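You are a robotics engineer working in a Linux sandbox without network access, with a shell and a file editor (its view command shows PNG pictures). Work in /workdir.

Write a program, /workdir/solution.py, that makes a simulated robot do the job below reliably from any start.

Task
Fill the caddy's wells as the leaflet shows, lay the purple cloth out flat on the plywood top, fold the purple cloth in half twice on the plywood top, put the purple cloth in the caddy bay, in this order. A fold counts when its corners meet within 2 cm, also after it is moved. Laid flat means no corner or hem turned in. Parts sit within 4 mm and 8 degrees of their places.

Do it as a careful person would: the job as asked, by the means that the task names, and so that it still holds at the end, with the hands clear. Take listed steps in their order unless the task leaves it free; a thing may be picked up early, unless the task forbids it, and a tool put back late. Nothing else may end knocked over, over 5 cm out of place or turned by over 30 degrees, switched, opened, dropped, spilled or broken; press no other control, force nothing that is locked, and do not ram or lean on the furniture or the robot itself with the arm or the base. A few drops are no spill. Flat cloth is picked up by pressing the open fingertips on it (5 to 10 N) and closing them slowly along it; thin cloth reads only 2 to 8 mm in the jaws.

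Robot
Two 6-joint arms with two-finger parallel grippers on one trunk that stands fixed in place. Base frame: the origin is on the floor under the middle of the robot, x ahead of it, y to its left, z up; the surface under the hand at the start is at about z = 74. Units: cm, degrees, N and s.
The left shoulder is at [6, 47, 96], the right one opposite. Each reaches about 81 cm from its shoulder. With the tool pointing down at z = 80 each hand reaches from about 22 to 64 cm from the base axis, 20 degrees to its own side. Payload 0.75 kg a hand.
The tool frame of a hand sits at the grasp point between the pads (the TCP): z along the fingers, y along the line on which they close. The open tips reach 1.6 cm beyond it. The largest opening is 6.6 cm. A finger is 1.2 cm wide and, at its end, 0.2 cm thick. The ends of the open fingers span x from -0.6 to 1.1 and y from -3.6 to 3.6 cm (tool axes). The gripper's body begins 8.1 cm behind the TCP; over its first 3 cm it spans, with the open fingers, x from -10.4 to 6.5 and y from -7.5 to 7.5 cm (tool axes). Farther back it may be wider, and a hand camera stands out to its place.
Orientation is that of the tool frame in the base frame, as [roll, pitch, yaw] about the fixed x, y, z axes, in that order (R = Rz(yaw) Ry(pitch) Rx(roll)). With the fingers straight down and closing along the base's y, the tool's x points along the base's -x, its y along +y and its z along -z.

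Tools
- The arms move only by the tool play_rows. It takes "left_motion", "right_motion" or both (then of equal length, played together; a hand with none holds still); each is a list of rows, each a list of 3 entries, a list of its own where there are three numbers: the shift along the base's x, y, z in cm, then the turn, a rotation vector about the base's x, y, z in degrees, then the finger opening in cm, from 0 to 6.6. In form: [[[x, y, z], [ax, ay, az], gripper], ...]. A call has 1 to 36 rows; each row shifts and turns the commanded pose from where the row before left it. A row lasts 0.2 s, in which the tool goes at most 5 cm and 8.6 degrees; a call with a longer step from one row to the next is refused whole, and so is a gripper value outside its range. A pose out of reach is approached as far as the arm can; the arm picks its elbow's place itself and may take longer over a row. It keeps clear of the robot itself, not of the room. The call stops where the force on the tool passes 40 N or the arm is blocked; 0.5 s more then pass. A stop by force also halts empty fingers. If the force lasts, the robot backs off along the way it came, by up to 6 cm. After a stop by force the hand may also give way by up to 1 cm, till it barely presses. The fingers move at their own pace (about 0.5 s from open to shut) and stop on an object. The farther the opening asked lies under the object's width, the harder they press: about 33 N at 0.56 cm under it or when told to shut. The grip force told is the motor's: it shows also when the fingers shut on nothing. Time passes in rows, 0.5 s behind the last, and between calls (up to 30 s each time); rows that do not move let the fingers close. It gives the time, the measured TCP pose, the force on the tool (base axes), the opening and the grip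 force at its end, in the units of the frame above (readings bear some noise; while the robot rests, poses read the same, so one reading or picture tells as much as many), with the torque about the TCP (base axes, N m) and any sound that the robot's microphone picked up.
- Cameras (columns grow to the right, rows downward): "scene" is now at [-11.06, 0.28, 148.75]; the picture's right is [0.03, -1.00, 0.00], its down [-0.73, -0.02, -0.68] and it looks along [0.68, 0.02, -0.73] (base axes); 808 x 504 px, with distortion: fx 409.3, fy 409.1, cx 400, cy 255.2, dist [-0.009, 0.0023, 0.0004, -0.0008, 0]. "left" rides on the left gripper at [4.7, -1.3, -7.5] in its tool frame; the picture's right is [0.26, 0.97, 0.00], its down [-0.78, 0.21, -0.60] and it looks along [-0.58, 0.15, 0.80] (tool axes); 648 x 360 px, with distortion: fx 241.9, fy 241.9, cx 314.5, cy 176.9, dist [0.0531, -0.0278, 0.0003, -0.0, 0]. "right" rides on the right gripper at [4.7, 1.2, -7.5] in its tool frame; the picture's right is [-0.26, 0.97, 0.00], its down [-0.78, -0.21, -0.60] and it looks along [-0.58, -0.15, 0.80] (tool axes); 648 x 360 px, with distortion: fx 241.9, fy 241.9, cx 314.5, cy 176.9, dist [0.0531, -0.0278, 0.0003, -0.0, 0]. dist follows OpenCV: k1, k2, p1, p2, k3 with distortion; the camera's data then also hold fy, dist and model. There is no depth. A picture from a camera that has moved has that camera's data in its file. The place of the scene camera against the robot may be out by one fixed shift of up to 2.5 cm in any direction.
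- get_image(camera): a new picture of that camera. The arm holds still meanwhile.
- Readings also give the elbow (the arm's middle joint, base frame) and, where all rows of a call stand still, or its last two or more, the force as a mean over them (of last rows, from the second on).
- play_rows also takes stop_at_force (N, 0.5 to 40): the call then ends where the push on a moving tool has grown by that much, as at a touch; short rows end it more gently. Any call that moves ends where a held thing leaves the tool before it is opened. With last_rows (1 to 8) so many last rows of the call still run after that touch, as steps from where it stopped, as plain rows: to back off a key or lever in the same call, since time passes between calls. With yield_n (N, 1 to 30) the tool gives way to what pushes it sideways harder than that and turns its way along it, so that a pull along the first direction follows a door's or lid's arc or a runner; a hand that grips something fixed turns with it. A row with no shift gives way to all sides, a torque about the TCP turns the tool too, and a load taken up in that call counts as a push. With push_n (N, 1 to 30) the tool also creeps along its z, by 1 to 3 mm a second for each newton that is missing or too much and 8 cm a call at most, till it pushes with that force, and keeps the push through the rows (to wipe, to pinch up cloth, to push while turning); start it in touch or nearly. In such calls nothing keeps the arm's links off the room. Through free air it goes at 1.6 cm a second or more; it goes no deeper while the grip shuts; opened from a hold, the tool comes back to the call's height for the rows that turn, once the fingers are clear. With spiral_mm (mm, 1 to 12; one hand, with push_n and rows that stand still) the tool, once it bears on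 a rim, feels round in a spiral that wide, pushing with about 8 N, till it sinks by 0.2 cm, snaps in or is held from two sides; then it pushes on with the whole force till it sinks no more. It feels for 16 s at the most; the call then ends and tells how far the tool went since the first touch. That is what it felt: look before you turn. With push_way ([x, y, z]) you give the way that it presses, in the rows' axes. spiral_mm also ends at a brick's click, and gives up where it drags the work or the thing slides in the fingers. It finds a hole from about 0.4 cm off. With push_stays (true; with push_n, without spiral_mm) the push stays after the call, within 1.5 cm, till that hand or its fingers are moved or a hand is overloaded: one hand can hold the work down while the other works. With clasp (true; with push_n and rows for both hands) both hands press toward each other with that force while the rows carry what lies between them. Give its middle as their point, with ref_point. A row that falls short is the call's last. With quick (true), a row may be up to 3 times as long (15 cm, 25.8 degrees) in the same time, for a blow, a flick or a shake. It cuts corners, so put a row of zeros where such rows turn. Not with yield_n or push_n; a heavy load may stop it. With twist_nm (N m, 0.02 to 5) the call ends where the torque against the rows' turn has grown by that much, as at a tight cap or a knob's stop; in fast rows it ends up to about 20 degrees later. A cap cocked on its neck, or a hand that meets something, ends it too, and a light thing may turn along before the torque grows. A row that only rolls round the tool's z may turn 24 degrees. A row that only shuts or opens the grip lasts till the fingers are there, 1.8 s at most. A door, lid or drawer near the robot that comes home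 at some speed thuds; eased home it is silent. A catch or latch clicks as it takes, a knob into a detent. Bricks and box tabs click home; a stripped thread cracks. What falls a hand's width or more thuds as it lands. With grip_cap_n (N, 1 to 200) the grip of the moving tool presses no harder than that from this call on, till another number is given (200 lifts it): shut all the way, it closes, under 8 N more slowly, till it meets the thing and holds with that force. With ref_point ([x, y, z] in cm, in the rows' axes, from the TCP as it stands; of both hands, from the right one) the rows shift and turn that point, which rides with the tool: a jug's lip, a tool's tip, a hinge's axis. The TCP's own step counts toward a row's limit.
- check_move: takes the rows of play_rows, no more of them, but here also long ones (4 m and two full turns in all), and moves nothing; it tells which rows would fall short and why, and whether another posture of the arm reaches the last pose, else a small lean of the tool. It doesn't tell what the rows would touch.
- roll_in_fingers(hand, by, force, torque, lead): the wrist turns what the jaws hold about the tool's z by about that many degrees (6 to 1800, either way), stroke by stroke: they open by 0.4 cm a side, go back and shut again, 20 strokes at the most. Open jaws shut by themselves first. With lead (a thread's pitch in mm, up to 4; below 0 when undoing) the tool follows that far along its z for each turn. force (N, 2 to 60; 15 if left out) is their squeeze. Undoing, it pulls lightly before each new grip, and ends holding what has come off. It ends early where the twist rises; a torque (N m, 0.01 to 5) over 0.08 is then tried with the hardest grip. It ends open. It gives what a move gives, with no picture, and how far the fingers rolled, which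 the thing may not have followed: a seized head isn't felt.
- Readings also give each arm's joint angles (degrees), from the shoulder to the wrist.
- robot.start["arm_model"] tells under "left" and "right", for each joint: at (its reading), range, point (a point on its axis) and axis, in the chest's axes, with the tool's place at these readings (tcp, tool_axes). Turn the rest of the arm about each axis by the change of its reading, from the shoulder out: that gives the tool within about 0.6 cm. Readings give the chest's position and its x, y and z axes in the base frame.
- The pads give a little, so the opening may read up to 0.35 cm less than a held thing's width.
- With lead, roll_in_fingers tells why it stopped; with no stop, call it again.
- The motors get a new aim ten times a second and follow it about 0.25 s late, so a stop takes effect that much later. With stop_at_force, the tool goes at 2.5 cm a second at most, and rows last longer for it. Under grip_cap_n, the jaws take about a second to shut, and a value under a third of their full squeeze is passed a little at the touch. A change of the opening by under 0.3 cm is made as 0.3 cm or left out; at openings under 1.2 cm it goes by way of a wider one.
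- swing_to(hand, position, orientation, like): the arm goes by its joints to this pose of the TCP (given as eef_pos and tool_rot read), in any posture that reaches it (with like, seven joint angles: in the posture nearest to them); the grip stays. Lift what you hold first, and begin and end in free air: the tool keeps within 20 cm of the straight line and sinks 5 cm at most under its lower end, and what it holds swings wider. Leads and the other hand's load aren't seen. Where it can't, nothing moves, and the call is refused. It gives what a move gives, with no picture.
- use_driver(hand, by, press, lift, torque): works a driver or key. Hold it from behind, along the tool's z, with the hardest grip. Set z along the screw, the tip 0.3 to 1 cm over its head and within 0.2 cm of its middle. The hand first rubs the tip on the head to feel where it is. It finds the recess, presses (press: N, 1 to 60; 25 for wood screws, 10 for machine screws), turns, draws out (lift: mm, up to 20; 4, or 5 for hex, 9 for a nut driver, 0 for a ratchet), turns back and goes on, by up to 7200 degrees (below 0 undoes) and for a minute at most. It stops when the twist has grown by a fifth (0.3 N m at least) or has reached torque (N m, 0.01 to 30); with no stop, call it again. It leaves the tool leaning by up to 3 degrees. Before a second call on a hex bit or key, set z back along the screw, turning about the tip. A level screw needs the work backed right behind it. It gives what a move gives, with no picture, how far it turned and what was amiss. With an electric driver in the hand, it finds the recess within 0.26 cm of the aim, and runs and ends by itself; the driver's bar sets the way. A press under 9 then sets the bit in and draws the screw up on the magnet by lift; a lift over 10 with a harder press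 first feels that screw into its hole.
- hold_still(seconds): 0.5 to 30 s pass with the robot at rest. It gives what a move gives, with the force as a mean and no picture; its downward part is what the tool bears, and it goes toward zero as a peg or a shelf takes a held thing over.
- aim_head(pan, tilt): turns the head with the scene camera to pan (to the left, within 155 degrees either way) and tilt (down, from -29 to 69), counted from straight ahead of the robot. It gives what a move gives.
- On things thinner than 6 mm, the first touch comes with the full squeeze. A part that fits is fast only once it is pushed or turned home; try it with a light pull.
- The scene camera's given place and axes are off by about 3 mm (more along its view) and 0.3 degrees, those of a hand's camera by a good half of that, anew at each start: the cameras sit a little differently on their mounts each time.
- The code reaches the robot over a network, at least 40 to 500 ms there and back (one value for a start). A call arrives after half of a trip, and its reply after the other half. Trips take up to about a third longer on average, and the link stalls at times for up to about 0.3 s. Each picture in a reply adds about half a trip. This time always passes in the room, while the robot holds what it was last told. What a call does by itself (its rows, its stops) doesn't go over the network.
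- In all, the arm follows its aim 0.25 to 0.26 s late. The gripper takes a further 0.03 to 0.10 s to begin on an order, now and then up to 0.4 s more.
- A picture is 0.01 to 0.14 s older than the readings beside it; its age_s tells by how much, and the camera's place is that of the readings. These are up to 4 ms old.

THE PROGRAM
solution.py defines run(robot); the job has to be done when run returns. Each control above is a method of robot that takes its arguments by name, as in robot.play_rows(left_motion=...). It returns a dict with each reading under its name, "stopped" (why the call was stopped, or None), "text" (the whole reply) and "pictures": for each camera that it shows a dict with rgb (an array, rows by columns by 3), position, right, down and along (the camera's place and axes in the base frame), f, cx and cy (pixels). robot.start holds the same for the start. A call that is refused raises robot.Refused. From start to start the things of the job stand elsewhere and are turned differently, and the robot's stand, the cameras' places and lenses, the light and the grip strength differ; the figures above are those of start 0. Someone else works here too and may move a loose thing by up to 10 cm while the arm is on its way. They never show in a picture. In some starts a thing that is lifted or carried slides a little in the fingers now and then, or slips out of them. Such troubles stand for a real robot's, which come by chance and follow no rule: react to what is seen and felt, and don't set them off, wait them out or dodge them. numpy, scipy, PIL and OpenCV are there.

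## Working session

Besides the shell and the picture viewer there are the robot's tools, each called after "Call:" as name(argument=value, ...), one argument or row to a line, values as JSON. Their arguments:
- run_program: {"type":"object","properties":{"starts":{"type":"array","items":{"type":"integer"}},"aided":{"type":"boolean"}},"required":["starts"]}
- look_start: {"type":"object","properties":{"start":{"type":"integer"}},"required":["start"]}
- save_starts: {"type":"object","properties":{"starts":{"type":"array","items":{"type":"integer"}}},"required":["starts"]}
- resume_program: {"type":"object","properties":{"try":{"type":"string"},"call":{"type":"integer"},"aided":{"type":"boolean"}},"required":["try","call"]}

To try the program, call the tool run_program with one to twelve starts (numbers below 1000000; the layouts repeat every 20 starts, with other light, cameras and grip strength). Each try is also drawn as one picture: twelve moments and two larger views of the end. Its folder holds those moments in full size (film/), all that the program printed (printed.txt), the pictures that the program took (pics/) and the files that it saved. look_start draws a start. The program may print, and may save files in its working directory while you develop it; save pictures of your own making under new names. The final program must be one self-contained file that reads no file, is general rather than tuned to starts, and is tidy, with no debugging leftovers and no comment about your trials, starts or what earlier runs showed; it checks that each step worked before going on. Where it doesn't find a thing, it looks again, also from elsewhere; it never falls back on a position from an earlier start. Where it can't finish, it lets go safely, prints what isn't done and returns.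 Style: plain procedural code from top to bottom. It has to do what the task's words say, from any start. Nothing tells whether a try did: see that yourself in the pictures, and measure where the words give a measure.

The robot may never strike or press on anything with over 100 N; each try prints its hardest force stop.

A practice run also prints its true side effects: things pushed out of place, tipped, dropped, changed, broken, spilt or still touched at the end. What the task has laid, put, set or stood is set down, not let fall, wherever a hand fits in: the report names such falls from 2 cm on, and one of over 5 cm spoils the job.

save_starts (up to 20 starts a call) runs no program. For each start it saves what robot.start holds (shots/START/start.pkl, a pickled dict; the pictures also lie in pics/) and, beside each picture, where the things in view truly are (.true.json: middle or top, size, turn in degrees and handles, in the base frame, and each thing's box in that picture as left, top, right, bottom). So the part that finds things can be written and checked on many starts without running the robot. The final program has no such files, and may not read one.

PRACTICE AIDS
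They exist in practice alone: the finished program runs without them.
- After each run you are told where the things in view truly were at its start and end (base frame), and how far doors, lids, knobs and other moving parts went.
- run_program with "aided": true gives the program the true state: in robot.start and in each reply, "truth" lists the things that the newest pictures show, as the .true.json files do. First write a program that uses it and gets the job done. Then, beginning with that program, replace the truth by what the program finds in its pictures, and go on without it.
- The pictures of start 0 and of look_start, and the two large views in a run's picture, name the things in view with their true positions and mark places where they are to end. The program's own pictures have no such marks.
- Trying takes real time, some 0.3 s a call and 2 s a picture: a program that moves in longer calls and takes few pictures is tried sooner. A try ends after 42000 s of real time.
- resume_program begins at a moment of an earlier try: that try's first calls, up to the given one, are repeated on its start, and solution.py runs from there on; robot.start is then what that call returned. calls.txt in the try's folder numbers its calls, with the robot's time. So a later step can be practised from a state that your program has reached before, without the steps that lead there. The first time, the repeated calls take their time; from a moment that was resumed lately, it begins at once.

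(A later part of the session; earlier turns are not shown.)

```bash
cd /workdir && cat src/base.py src/motion.py src/room.py
```

```text
import functools
import math

import cv2
import numpy as np
from scipy import ndimage
from scipy.optimize import least_squares
from scipy.spatial.transform import Rotation

# ---------------------------------------------------------------- geometry

TOOL_DOWN = np.diag([-1.0, 1.0, -1.0])
MIRROR = np.diag([1.0, -1.0, 1.0])
UP = np.array([0.0, 0.0, 1.0])


def rot_x(deg):
    c, s = math.cos(math.radians(deg)), math.sin(math.radians(deg))
    return np.array([[1, 0, 0], [0, c, -s], [0, s, c]])


def rot_y(deg):
    c, s = math.cos(math.radians(deg)), math.sin(math.radians(deg))
    return np.array([[c, 0, s], [0, 1, 0], [-s, 0, c]])


def rot_z(deg):
    c, s = math.cos(math.radians(deg)), math.sin(math.radians(deg))
    return np.array([[c, -s, 0], [s, c, 0], [0, 0, 1]])


def rot_vec(deg):
    """Rotation matrix of a rotation vector given in degrees."""
    return cv2.Rodrigues(np.radians(np.asarray(deg, float)))[0]


def vec_rot(matrix):
    """Rotation vector, in degrees, of a rotation matrix."""
    return Rotation.from_matrix(matrix).as_rotvec(degrees=True)


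def tool_rot(azimuth, tilt=0.0):
    """Tool orientation: fingers down, leaning by tilt toward azimuth, closing across it."""
    return rot_z(azimuth) @ rot_y(-tilt) @ TOOL_DOWN


def wrap(deg, period=360.0):
    return (deg + period / 2) % period - period / 2


def heading(vector):
    return math.degrees(math.atan2(vector[1], vector[0]))


def direction(deg):
    return np.array([math.cos(math.radians(deg)), math.sin(math.radians(deg))])


def unit(vector):
    vector = np.asarray(vector, float)
    return vector / max(np.linalg.norm(vector), 1e-9)


def at_height(xy, z):
    return np.array([xy[0], xy[1], z], float)


def turned(points, deg):
    return np.asarray(points, float) @ rot_z(deg)[:2, :2].T


def box_corners(middle, yaw, size):
    return middle + turned(np.array([[1, 1], [-1, 1], [-1, -1], [1, -1]]) * np.asarray(size) / 2, yaw)


def lattice(*ranges):
    """All combinations of the given coordinates, one point to a row."""
    return np.stack(np.meshgrid(*ranges, indexing="ij"), -1).reshape(-1, len(ranges)).astype(float)


def box_distance(points, low, high):
    """Signed distance from points to the box between two corners."""
    gaps = np.maximum(np.subtract(low, points), np.subtract(points, high))
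    return np.linalg.norm(np.maximum(gaps, 0), axis=-1) + np.minimum(gaps.max(-1), 0)


# -------------------------------------------------------------- kinematics

SHOULDER = {"left": np.array([6.0, 47.0, 96.0]), "right": np.array([6.0, -47.0, 96.0])}
UPPER_ARM, FOREARM, HAND_LENGTH, ELBOW_OFFSET = 30.594, 30.0, 20.0, 11.31
JOINT_LOW = np.array([-100.0, -70.0, 33.0, -115.0, 14.0, -168.0])
JOINT_HIGH = np.array([100.0, 66.0, 165.0, 115.0, 120.0, 168.0])
TOOL_IN_WRIST = np.array([[0.0, 0.0, 1.0], [0.0, 1.0, 0.0], [-1.0, 0.0, 0.0]])


def arm_points(hand, q):
    """Elbow, wrist, TCP and tool orientation for the six joint angles."""
    waist = rot_z(q[0])
    elbow = waist @ rot_y(q[1] + ELBOW_OFFSET)[:, 2] * UPPER_ARM
    forearm = waist @ rot_y(q[1] + q[2] - 90)
    wrist = elbow + forearm[:, 0] * FOREARM
    rot = forearm @ rot_x(q[3]) @ rot_y(q[4]) @ rot_x(q[5]) @ TOOL_IN_WRIST
    points = np.array([elbow, wrist, wrist + rot[:, 2] * HAND_LENGTH])
    if hand == "left":
        points, rot = points @ MIRROR, MIRROR @ rot @ MIRROR
    return points + SHOULDER[hand], rot


def forward(hand, q):
    points, rot = arm_points(hand, q)
    return points[2], rot


def inverse(hand, pos, rot):
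    """Joint angles of the elbow-up, wrist-bent-down posture; out of reach, the arm comes out straight."""
    wrist = pos - rot[:, 2] * HAND_LENGTH - SHOULDER[hand]
    if hand == "left":
        wrist, rot = MIRROR @ wrist, MIRROR @ rot @ MIRROR
    reach = math.sqrt(wrist @ wrist)
    waist = heading(wrist)
    rise = math.degrees(math.asin(wrist[2] / reach))
    reach = min(max(reach, 2.0), UPPER_ARM + FOREARM - 1e-6)
    at_shoulder = math.degrees(math.acos((UPPER_ARM ** 2 + reach ** 2 - FOREARM ** 2) / (2 * UPPER_ARM * reach)))
    at_wrist = math.degrees(math.acos((FOREARM ** 2 + reach ** 2 - UPPER_ARM ** 2) / (2 * FOREARM * reach)))
    shoulder = 90 - rise - at_shoulder - ELBOW_OFFSET
    dip = at_wrist - rise
    m = (rot_z(waist) @ rot_y(dip)).T @ rot @ TOOL_IN_WRIST.T
    return np.array([waist, shoulder, dip + 90 - shoulder,
                     math.degrees(math.atan2(m[1, 0], -m[2, 0])),
                     math.degrees(math.acos(min(1.0, max(-1.0, m[0, 0])))),
                     math.degrees(math.atan2(m[0, 1], m[0, 2]))])


def reading(reply, hand):
    """TCP position and orientation as the motors read them."""
    rot = Rotation.from_euler("xyz", reply[hand + "_tool_rot"], degrees=True).as_matrix()
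    return np.array(reply[hand + "_eef_pos"], float), rot


def joint_margin(q):
    """Degrees left to the nearest bound of the joints' comfortable range."""
    return float(min(np.min(q - JOINT_LOW), np.min(JOINT_HIGH - q)))


# An arm's errors: six joint zeros, shift and lean of its foot, three link lengths, shift and turn of its camera.
ERROR_SPREAD = np.array([0.9, 0.5, 0.5, 2.5, 2.5, 2.5, 1.5, 1.5, 0.5, 0.35, 0.35,
                         0.15, 0.15, 0.12, 0.1, 0.1, 0.1, 0.15, 0.15, 0.15])


def true_pose(hand, errors, q):
    """Where the tool truly is when the motors read the joint angles q."""
    (elbow, wrist, tcp), rot = arm_points(hand, q + errors[:6])
    foot = SHOULDER[hand]
    tcp = tcp + errors[11] * (elbow - foot) / UPPER_ARM + errors[12] * (wrist - elbow) / FOREARM + errors[13] * rot[:, 2]
    lean = rot_x(errors[9]) @ rot_y(errors[10])
    return foot + lean @ (tcp - foot) + errors[6:9], lean @ rot


def joints_for(hand, errors, pos, rot):
    """The joint readings at which the tool truly has this pose."""
    lean = rot_x(errors[9]) @ rot_y(errors[10])
    rot = lean.T @ rot
    pos = SHOULDER[hand] + lean.T @ (pos - errors[6:9] - SHOULDER[hand]) - errors[13] * rot[:, 2]
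    (elbow, wrist, _), _ = arm_points(hand, inverse(hand, pos, rot))
    pos = pos - errors[11] * (elbow - SHOULDER[hand]) / UPPER_ARM - errors[12] * (wrist - elbow) / FOREARM
    return inverse(hand, pos, rot) - errors[:6]


def true_camera(hand, errors, q, mount):
    """True place and axes of the hand's camera."""
    pos, rot = true_pose(hand, errors, q)
    return pos + rot @ (mount[0] + errors[14:17]), mount[1] @ (rot @ rot_vec(errors[17:20])).T


def fit_errors(hand, errors, mount, sightings):
    """The arm's errors that best explain where its camera was found to be."""
    def misses(values):
        parts = [values / ERROR_SPREAD]
        for q, pos, axes, weight in sightings:
            cam_pos, cam_axes = true_camera(hand, values, q, mount)
            turn = np.degrees(cv2.Rodrigues(cam_axes.T @ axes)[0].ravel())
            parts.append(weight @ np.r_[cam_pos - pos, turn])
        return np.concatenate(parts)

    for _ in range(3):
        now = misses(errors)
        slopes = np.stack([(misses(errors + 1e-4 * e) - now) / 1e-4 for e in np.eye(len(errors))], 1)
        errors = errors - np.linalg.lstsq(slopes, now, rcond=None)[0]
    return errors, np.linalg.norm(misses(errors)[len(errors):].reshape(-1, 6), axis=1)


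# ------------------------------------------------------------------ moving

HANDS = ("left", "right")
PARK = {"left": np.array([28.0, 58.0, 106.0]), "right": np.array([28.0, -62.0, 106.0])}
FULL_OPEN, LONGEST_REACH = 6.6, 59.6
TIP = np.array([0.65, 0.0, 1.55])


def take_readings(job, reply):
    for hand in HANDS:
        pos, rot = reading(reply, hand)
        job[hand].update(read=(pos, rot), q=inverse(hand, pos, rot), opening=reply[hand + "_opening"],
                         force=np.array(reply[hand + "_contact_force"], float))
    job["time"] = reply["t"]


def new_job(robot):
    job = {"robot": robot, "table": 74.0, "light": {}, "loose": {}, "seated": set(), "leaflet": None}
    for hand in HANDS:
        pos, rot = reading(robot.start, hand)
        cam = camera_of(robot.start["pictures"][hand])
        job[hand] = {"grip": FULL_OPEN, "errors": np.zeros(len(ERROR_SPREAD)), "sightings": [],
                     "mount": (rot.T @ (cam["pos"] - pos), cam["axes"] @ rot)}
    take_readings(job, robot.start)
    for hand in HANDS:
        forget_command(job, hand)
    return job


def tool_pose(job, hand):
    return true_pose(hand, job[hand]["errors"], job[hand]["q"])


def aimed_pose(job, hand):
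    return true_pose(hand, job[hand]["errors"], inverse(hand, *job[hand]["aim"]))


def joints_at(job, hand, pos, rot):
    return joints_for(hand, job[hand]["errors"], np.asarray(pos, float), rot)


def joint_lead(q, slack):
    """How far beyond q the joints must be told to go, against their load and their friction; slack is the way each last turned."""
    dip, roll, bend = np.radians([q[1] + q[2] - 90, q[3], q[4]])
    on_elbow = 1.2 * np.cos(dip) + 0.23 * (np.cos(dip) * np.cos(bend) - np.sin(dip) * np.sin(bend) * np.cos(roll))
    on_shoulder = 0.68 * math.sin(math.radians(q[1] + ELBOW_OFFSET)) + on_elbow / 3
    return slack * [0.12, 0.12 + 0.72 * abs(on_shoulder), 0.32, 0.1, 0.15, 0.15] - [0, 1.3 * on_shoulder, 0.39 * on_elbow, 0, 0, 0]


def forget_command(job, hand):
    """Take the arm to be told to stay where it is, as it is after a stop."""
    arm, slack = job[hand], np.array([0.0, 1, 1, 0, 0, 0])
    arm.update(aim=arm["read"], slack=slack, lead=joint_lead(arm["q"], slack))


def led_rows(arm, hand, rows, moving):
    """The rows to send so that the arm follows the given ones, each with the arm's state after it.

    A move gets one more row in front, which takes up the joints' friction."""
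    aims = [arm["aim"]]
    for shift, turn, _ in rows:
        aims.append((aims[-1][0] + shift, rot_vec(turn) @ aims[-1][1]))
    joints = np.array([inverse(hand, *aim) for aim in aims])
    steps = [(k + 1, joints[k + 1] - joints[k], row[2]) for k, row in enumerate(rows)]
    slack, lead = arm["slack"], arm["lead"]
    command = forward(hand, joints[0] + lead)
    sent = []
    for k, turning, grip in [(0, *steps[0][1:])] * moving + steps:
        slack = np.clip(slack + turning / 0.05, -1, 1)
        lacking = (joint_lead(joints[k], slack) - lead) * moving
        for share in (1.0, 0.6, 0.3, 0.0):
            pos, rot = forward(hand, joints[k] + lead + share * lacking)
            shift, turn = pos - command[0], vec_rot(rot @ command[1].T)
            excess = max(np.linalg.norm(shift) / 4.97, np.linalg.norm(turn) / 8.55, 1.0)
            if excess == 1.0:
                break
        lead, command = lead + share * lacking, (pos, rot)
        sent.append(([(shift / excess).round(4).tolist(), (turn / excess).round(4).tolist(), float(grip)],
                     {"aim": aims[k], "slack": slack, "lead": lead, "grip": grip}))
    return sent


def play_together(job, motions, **options):
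    """Play rows on one or both hands and keep track of where they are aimed. Gives why it stopped early, or None."""
    moving = any(np.any(shift) or np.any(turn) for rows in motions.values() for shift, turn, _ in rows)
    sent = {hand: led_rows(job[hand], hand, rows, moving) for hand, rows in motions.items()}
    for first in range(0, len(next(iter(sent.values()))), 36):
        chunks = {hand: steps[first:first + 36] for hand, steps in sent.items()}
        reply = job["robot"].play_rows(**options, **{hand + "_motion": [row for row, _ in steps] for hand, steps in chunks.items()})
        take_readings(job, reply)
        job["text"] = reply["text"]  # DEV
        stopped = reply["stopped"] or ("out of reach" if "out of reach" in reply["text"] else None)
        for hand, steps in chunks.items():
            arm = job[hand]
            arm.update(steps[-1][1])
            if "push_n" in options:
                arm["aim"] = (at_height(arm["aim"][0], arm["read"][0][2]), arm["aim"][1])
            if stopped or np.linalg.norm(arm["aim"][0] - arm["read"][0]) > 6.0:
                if not stopped: note("ASTRAY", hand, arm["aim"][0], arm["read"][0])  # DEV
                forget_command(job, hand)
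        if stopped:
            note("STOPPED", list(motions), stopped[:90], [(tool_pose(job, h)[0].round(1), job[h]["force"]) for h in motions])
            return stopped
    return None


def play(job, hand, rows, **options):
    return play_together(job, {hand: rows}, **options)


def still_rows(grip, count):
    return [(np.zeros(3), np.zeros(3), grip)] * count


def leg_poses(hand, start_q, goal_q, count):
    """Poses along a straight line of the TCP, the tool turning as the joints would, kept within the arm's reach."""
    start, goal = forward(hand, start_q)[0], forward(hand, goal_q)[0]
    poses = []
    for share in np.arange(1, count + 1) / count:
        rot = forward(hand, start_q + (goal_q - start_q) * share)[1]
        pos = start + (goal - start) * share
        wrist = pos - rot[:, 2] * HAND_LENGTH - SHOULDER[hand]
        poses.append((pos - unit(wrist) * max(0.0, np.linalg.norm(wrist) - LONGEST_REACH), rot))
    return poses


def leg_rows(hand, aim, goal_q, count, grip):
    poses = [aim] + leg_poses(hand, inverse(hand, *aim), goal_q, count)
    return [(b[0] - a[0], vec_rot(b[1] @ a[1].T), grip) for a, b in zip(poses, poses[1:])], poses[-1]


def move_together(job, paths, grips=None, step=4.0, turn=7.5, rest=0, **options):
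    """Take one or both tools through lists of true poses, leg by leg, with at most step cm and turn degrees a row."""
    grips = {hand: job[hand]["grip"] for hand in paths} | (grips or {})
    aims = {hand: job[hand]["aim"] for hand in paths}
    motions = {hand: [] for hand in paths}
    for goals in zip(*paths.values()):
        joints = {hand: joints_at(job, hand, *goal) for hand, goal in zip(paths, goals)}
        count = 1
        while True:
            legs = {hand: leg_rows(hand, aims[hand], joints[hand], count, grips[hand]) for hand in paths}
            excess = max(max(np.linalg.norm(shift) / step, np.linalg.norm(swing) / turn)
                         for rows, _ in legs.values() for shift, swing, _ in rows)
            if excess <= 1.0 or count > 200:
                break
            count = max(count + 1, int(count * excess))
        for hand, (rows, aim) in legs.items():
            motions[hand] += rows
            aims[hand] = aim
    return play_together(job, {hand: rows + still_rows(grips[hand], rest) for hand, rows in motions.items()}, **options)


def move(job, hand, poses, grip=None, **options):
    return move_together(job, {hand: poses}, None if grip is None else {hand: grip}, **options)


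def set_grip(job, hand, grip, rows=2, **options):
    return play(job, hand, still_rows(grip, rows), **options)


def resync(job, hands, gain=1.0):
    """Count further moves from where the resting hands have got to, which takes out their lag."""
    for hand in hands:
        (pos, rot), (read_pos, read_rot) = job[hand]["aim"], job[hand]["read"]
        job[hand]["aim"] = (pos + gain * (read_pos - pos), rot_vec(gain * vec_rot(read_rot @ rot.T)) @ rot)


def arrive(job, poses, tolerance, tries=3, **options):
    """Bring the hands to these poses, correcting until they are within tolerance of them in the level."""
    for _ in range(tries):
        stopped = move_together(job, {hand: [pose] for hand, pose in poses.items()}, rest=2, **options)
        miss = max(np.linalg.norm((tool_pose(job, hand)[0] - pose[0])[:2]) for hand, pose in poses.items())
        note("arrive", [(tool_pose(job, hand)[0] - pose[0]).round(2).tolist() for hand, pose in poses.items()])
        resync(job, poses, 0.8)
        if miss < tolerance or stopped:
            break
    return miss


def raised(pose, height):
    return pose[0] + height * UP, pose[1]


def backed(pose, distance):
    return pose[0] - distance * pose[1][:, 2], pose[1]


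def run_up(job, hand, pose, onward):
    """A pose short of this one, from which every joint arrives turning the way that it will go on."""
    q = joints_at(job, hand, *pose)
    way = joints_at(job, hand, *onward) - q
    return true_pose(hand, job[hand]["errors"], q - np.where(way > -0.05, 1, -1) * np.maximum(np.abs(way), 0.4))


def withdraw(job, hand, poses, step=2.5):
    """Take the hand out into free air, and make sure that it has got there."""
    move(job, hand, poses, step=step, rest=2)
    short = np.linalg.norm(aimed_pose(job, hand)[0] - tool_pose(job, hand)[0])
    note("withdrawn", tool_pose(job, hand)[0] - aimed_pose(job, hand)[0])
    resync(job, [hand])
    if short > 0.6:
        move(job, hand, poses[-1:], rest=1)


def joint_path(job, hand, start, goal):
    """Poses from start to goal along which every joint turns evenly."""
    first, last = joints_at(job, hand, *start), joints_at(job, hand, *goal)
    probes = [forward(hand, first + (last - first) * share) for share in np.linspace(0, 1, 9)]
    count = max(max(np.linalg.norm(b[0] - a[0]) / 4.2, np.linalg.norm(vec_rot(b[1] @ a[1].T)) / 7.6)
                for a, b in zip(probes, probes[1:])) * 8
    shares = np.linspace(0, 1, int(count) + 2)[1:]
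    return [true_pose(hand, job[hand]["errors"], first + (last - first) * share) for share in shares]


def path_clearance(job, poses, points, without=None):
    placed = np.array([pos + points @ rot.T for pos, rot in poses])
    return np.minimum(clearance(job, placed, without), ground_clearance(job, placed)).min(1)


def path_margin(job, poses, points, without):
    """By how much a path keeps its distance from things: 2 cm, or less near its ends if they lie nearer."""
    poses = poses[:1] + [pose for a, b in zip(poses, poses[1:]) for pose in (((a[0] + b[0]) / 2, a[1]), b)]
    room = path_clearance(job, poses, points, without)
    places = np.array([pos for pos, _ in poses])
    wanted = [room[end] + 0.15 * np.linalg.norm(places - places[end], axis=1) for end in (0, -1)]
    return np.min(room + 0.15 - np.minimum(np.minimum(*wanted), 2.0))


def cross_to(job, hand, goal, grip=None, load=None, rest=0):
    """Take the hand to goal through free air, round or over what is in the way; load is a held part and its pose."""
    points = hand_points(job[hand]["opening"] if load else FULL_OPEN)
    if load:
        points = np.vstack([points] + [load[1] + piece_corners(piece) @ load[2].T for piece in PARTS[load[0]]])
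    start = aimed_pose(job, hand)
    halfway = true_pose(hand, job[hand]["errors"], (joints_at(job, hand, *start) + joints_at(job, hand, *goal)) / 2)
    best = (-np.inf,)
    for back, up, ends in ((0, 0, 0), (0, 2, 0), (0, 3, 2), (5, 3, 0), (4, 8, 4), (10, 4, 0), (10, 10, 7), (16, 8, 3)):
        middle = (np.maximum(halfway[0] + [-back, 0, up], [24, -np.inf, 0]), halfway[1])
        stops = [start] + [raised(start, ends)] * (ends > 0) + [middle] * (up > 0) + [raised(goal, ends)] * (ends > 0) + [goal]
        poses = [pose for a, b in zip(stops, stops[1:]) for pose in joint_path(job, hand, a, b)]
        margin = path_margin(job, [start] + poses, points, load and load[0]) - 0.01 * (back + up + ends)
        best = max(best, (margin, poses), key=lambda choice: choice[0])
        if margin > -0.05:
            break
    if up: note("cross", hand, back, up, best[0])  # DEV
    return move(job, hand, best[1], grip, step=4.8, turn=8.3, rest=rest)


def park(job, hand):
    pose = aimed_pose(job, hand)
    if pose[0][2] < job["table"] + 12:
        move(job, hand, [backed(pose, 3), raised(backed(pose, 6), job["table"] + 8 - pose[0][2])])
    cross_to(job, hand, (PARK[hand], tool_rot(0)))


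def hand_look(job, hand):
    """A new picture from the hand's camera, placed by what is known of the arm's errors."""
    arm = job[hand]
    cam = camera_of(job["robot"].get_image(camera=hand)["pictures"][hand])
    rot = cam["axes"].T @ arm["mount"][1]
    pos = cam["pos"] - rot @ arm["mount"][0]
    arm.update(read=(pos, rot), q=inverse(hand, pos, rot))
    cam.update(hidden=finger_mask(cam, pos, rot, arm["opening"]), q=arm["q"], hand=hand, light=job["light"].get(hand))
    return placed_camera(job, cam)


def placed_camera(job, cam):
    arm = job[cam["hand"]]
    pos, axes = true_camera(cam["hand"], arm["errors"], cam["q"], arm["mount"])
    return dict(cam, pos=pos, axes=axes)


def scene_look(job):
    cam = camera_of(job["robot"].get_image(camera="scene")["pictures"]["scene"])
    return dict(moved(cam, job["scene_error"]), light=job["light"].get("scene"))


def viewing_pose(job, hand, target, distance, rot):
    """The tool pose at which the hand's camera sees target clear of the fingers."""
    eye = job[hand]["mount"][0]
    return np.asarray(target, float) - rot @ (unit([-0.3, -0.08 * eye[1], 0.95]) * distance + eye), rot


# ------------------------------------------- the top and what stands on it

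LEAFLET_HEIGHT, LEAFLET_LEAN = 26.0, 23.0
PLATFORM = ((-40.0, -80.0, 0.0), (20.0, 80.0, 83.0))


def beside_caddy(job):
    """Points of the top that lie to both sides of the caddy."""
    local = lattice(np.arange(-8, 17), np.r_[-28:-12, 13:29], [0])
    return job["caddy"]["pos"] + local @ rot_z(job["caddy"]["yaw"]).T


def largest_patch(mask):
    count, labels, stats, _ = cv2.connectedComponentsWithStats(mask.astype(np.uint8))
    return labels == 1 + np.argmax(stats[1:, cv2.CC_STAT_AREA]) if count > 1 else labels > 0


def caddy_mask(job, cam):
    mask = np.zeros(cam["rgb"].shape[:2], np.uint8)
    corners = lattice([-1, 1], [-1, 1], [0, 1]) * [*CADDY_HALF, CADDY_HEIGHT]
    blot(mask, cam, job["caddy"]["pos"] + corners @ rot_z(job["caddy"]["yaw"]).T, 2)
    return mask > 0


def find_top(job, cam):
    """The corners of the visible top, anticlockwise, and the two ends of the leaflet's foot."""
    cell, first = 0.5, np.array([10.0, -90.0])
    classes = colour_classes(cam)
    classes[caddy_mask(job, cam)] = UNSEEN
    pixels = top_view(cam, classes, (first[0], 120), (first[1], 100), job["table"], cell)[2]
    classes = cv2.remap(classes, pixels, None, cv2.INTER_NEAREST, borderValue=UNSEEN)
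    wood = cv2.morphologyEx((classes == WOOD).astype(np.uint8), cv2.MORPH_OPEN, np.ones((9, 9)))
    count, labels, stats, _ = cv2.connectedComponentsWithStats(wood)
    areas = stats[:, cv2.CC_STAT_AREA] * (np.arange(count) > 0)
    if areas.max() * cell ** 2 < 1000:
        return False
    hull = cv2.approxPolyDP(cv2.convexHull(np.argwhere((areas > 0.15 * areas.max())[labels]).astype(np.int32)), 2.0, True)[:, 0]
    job["top"] = first + cell * hull
    covered = cv2.fillConvexPoly(np.zeros_like(wood), hull[:, ::-1], 1) & (1 - wood) & ~np.isin(classes, (UNSEEN, PURPLE))
    sheet = largest_patch(cv2.morphologyEx(covered, cv2.MORPH_OPEN, np.ones((5, 23))))
    columns = np.flatnonzero(sheet.any(0))
    rows = np.argmax(sheet[:, columns], 0)
    clear = (classes[rows - 2, columns] == WOOD) & np.isin(classes[rows + 2, columns], (GREY, PALE))
    job["leaflet"] = None
    if sheet.sum() * cell ** 2 > 200 and clear.sum() > 12:
        far = int(np.percentile(np.argwhere(sheet)[:, 0], 85))
        sides = [at_height(first + cell * np.array([far, column]), job["table"]) for column in np.flatnonzero(sheet[far])[[0, -1]]]
        job["leaflet"] = leaflet_foot(cam, first + cell * np.c_[rows, columns][clear], sides)
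    return True


def leaflet_foot(cam, points, sides):
    """The ends of the leaflet's foot, from points on it and from where its two sides cover the top."""
    agreeing = [np.abs(turned(points - point, -yaw)[:, 0]) < 0.6 for point in points[::2] for yaw in range(-40, 41, 2)]
    points = points[max(agreeing, key=np.sum)]
    middle = at_height(points.mean(0), sides[0][2])
    along = unit([np.polyfit(points[:, 1], points[:, 0], 1)[0], 1, 0])
    normal = np.cross(along, UP) - UP * math.tan(math.radians(LEAFLET_LEAN))
    hits = [cam["pos"] + (side - cam["pos"]) * (normal @ (middle - cam["pos"])) / (normal @ (side - cam["pos"])) for side in sides]
    return np.array([middle + along * (along @ (hit - middle)) for hit in hits])[:, :2]


def inside_top(job, points):
    """How far inside the top's edges the points lie."""
    sides = np.roll(job["top"], -1, 0) - job["top"]
    inward = turned(sides / np.linalg.norm(sides, axis=1, keepdims=True), 90)
    return np.min(points[..., :2] @ inward.T - np.sum(inward * job["top"], 1), axis=-1)


def near_edge(job):
    """The x of the top's near edge. The picture adds its front face to it, or hides it; but it lies before the caddy."""
    return min(job["top"][:, 0].min() + 2.5, job["caddy"]["pos"][0] - CADDY_HALF[0] - 3.5)


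def leaflet_distance(job, points):
    """Distance to the leaflet, which leans back from its foot."""
    if job["leaflet"] is None:
        return np.full(points.shape[:-1], np.inf)
    right, left = job["leaflet"]
    local = (points - at_height(right, job["table"])) @ rot_z(heading(left - right) - 90)
    local[..., 0] -= np.clip(local[..., 2], 0, LEAFLET_HEIGHT) * math.tan(math.radians(LEAFLET_LEAN))
    return box_distance(local, (0, -0.5, -5), (22, np.linalg.norm(left - right) + 0.5, LEAFLET_HEIGHT))


def caddy_local(job, points):
    return (points - job["caddy"]["pos"]) @ rot_z(job["caddy"]["yaw"])


def bay_distance(local):
    return box_distance(local, (WALL - CADDY_HALF[0], WALL - CADDY_HALF[1], BAY_FLOOR), (BAY_END, CADDY_HALF[1] - WALL, 50))


def caddy_distance(job, points):
    local = caddy_local(job, points)
    return np.maximum(box_distance(local, (-CADDY_HALF[0], -CADDY_HALF[1], -5), (*CADDY_HALF, CADDY_HEIGHT)),
                      -bay_distance(local))


def well_pose(job, name):
    return caddy_point(job["caddy"], *WELLS[name][0], BAY_FLOOR), rot_z(job["caddy"]["yaw"])


def part_poses(job, without=None):
    """Where each part that is known stands or lies."""
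    poses = job["loose"] | {name: well_pose(job, name) for name in job["seated"]}
    return {name: pose for name, pose in poses.items() if name != without}


def part_distance(name, pos, rot, points):
    local = (points - pos) @ rot
    return np.min([piece_distance(piece, local) for piece in PARTS[name]], 0)


def clearance(job, points, without=None):
    """The distance from each point to the nearest thing, the top and the caddy left out."""
    points = np.asarray(points, np.float32)
    least = np.minimum(leaflet_distance(job, points) - 0.7, box_distance(points, *PLATFORM) - 0.5)
    for name, (pos, rot) in part_poses(job, without).items():
        middle = pos + rot[:, 2] * PARTS[name][-1][2] / 2
        near = np.sum((points - middle.astype(np.float32)) ** 2, -1) < 10.0 ** 2
        least[near] = np.minimum(least[near], part_distance(name, pos, rot, points[near]))
    return np.minimum(least, 4.0)


def ground_clearance(job, points):
    return np.minimum(points[..., 2] - job["table"], caddy_distance(job, points))


# A finger at several depths along the tool's z: the span of its x, and its thickness.
FINGER_SECTIONS = [(1.6, 0.1, 1.1, 0.25), (0.6, -0.3, 1.3, 0.55), (-0.5, -0.6, 1.5, 0.9), (-1.7, -0.6, 1.8, 1.3),
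                   (-3.0, -0.6, 2.1, 1.75), (-4.5, -0.6, 2.7, 2.3), (-6.3, -1.2, 2.9, 2.7)]
BODY_POINTS = np.vstack([
    lattice([-3, 0, 3], np.linspace(-7.5, 7.5, 9), [-8.1]), lattice([-3, 3], [-7.5, -4, 4, 7.5], [-11]),
    lattice([-3.5, 3.5], [-3.5, 0, 3.5], [-15, -20]),
    *[lattice([x], [-2.6, 0, 2.6], [z]) for x, z in ((3.7, -7.6), (5.6, -6.4), (6.6, -8.3), (6.0, -10.5))],
    *[lattice([x], [-2.8, 0, 2.8], [z]) for x, z in ((-5.5, -9), (-8, -8.5), (-10.4, -9.3), (-13, -11), (-16, -12.5), (-16, -15))]])


@functools.lru_cache(maxsize=64)
def hand_points(opening):
    """Points on the hand's surface, in the tool's axes."""
    finger = np.vstack([lattice(np.linspace(low, high, 3), [opening / 2, opening / 2 + thickness], [z])
                        for z, low, high, thickness in FINGER_SECTIONS])
    return np.vstack([finger, finger * [1, -1, 1], BODY_POINTS])
```

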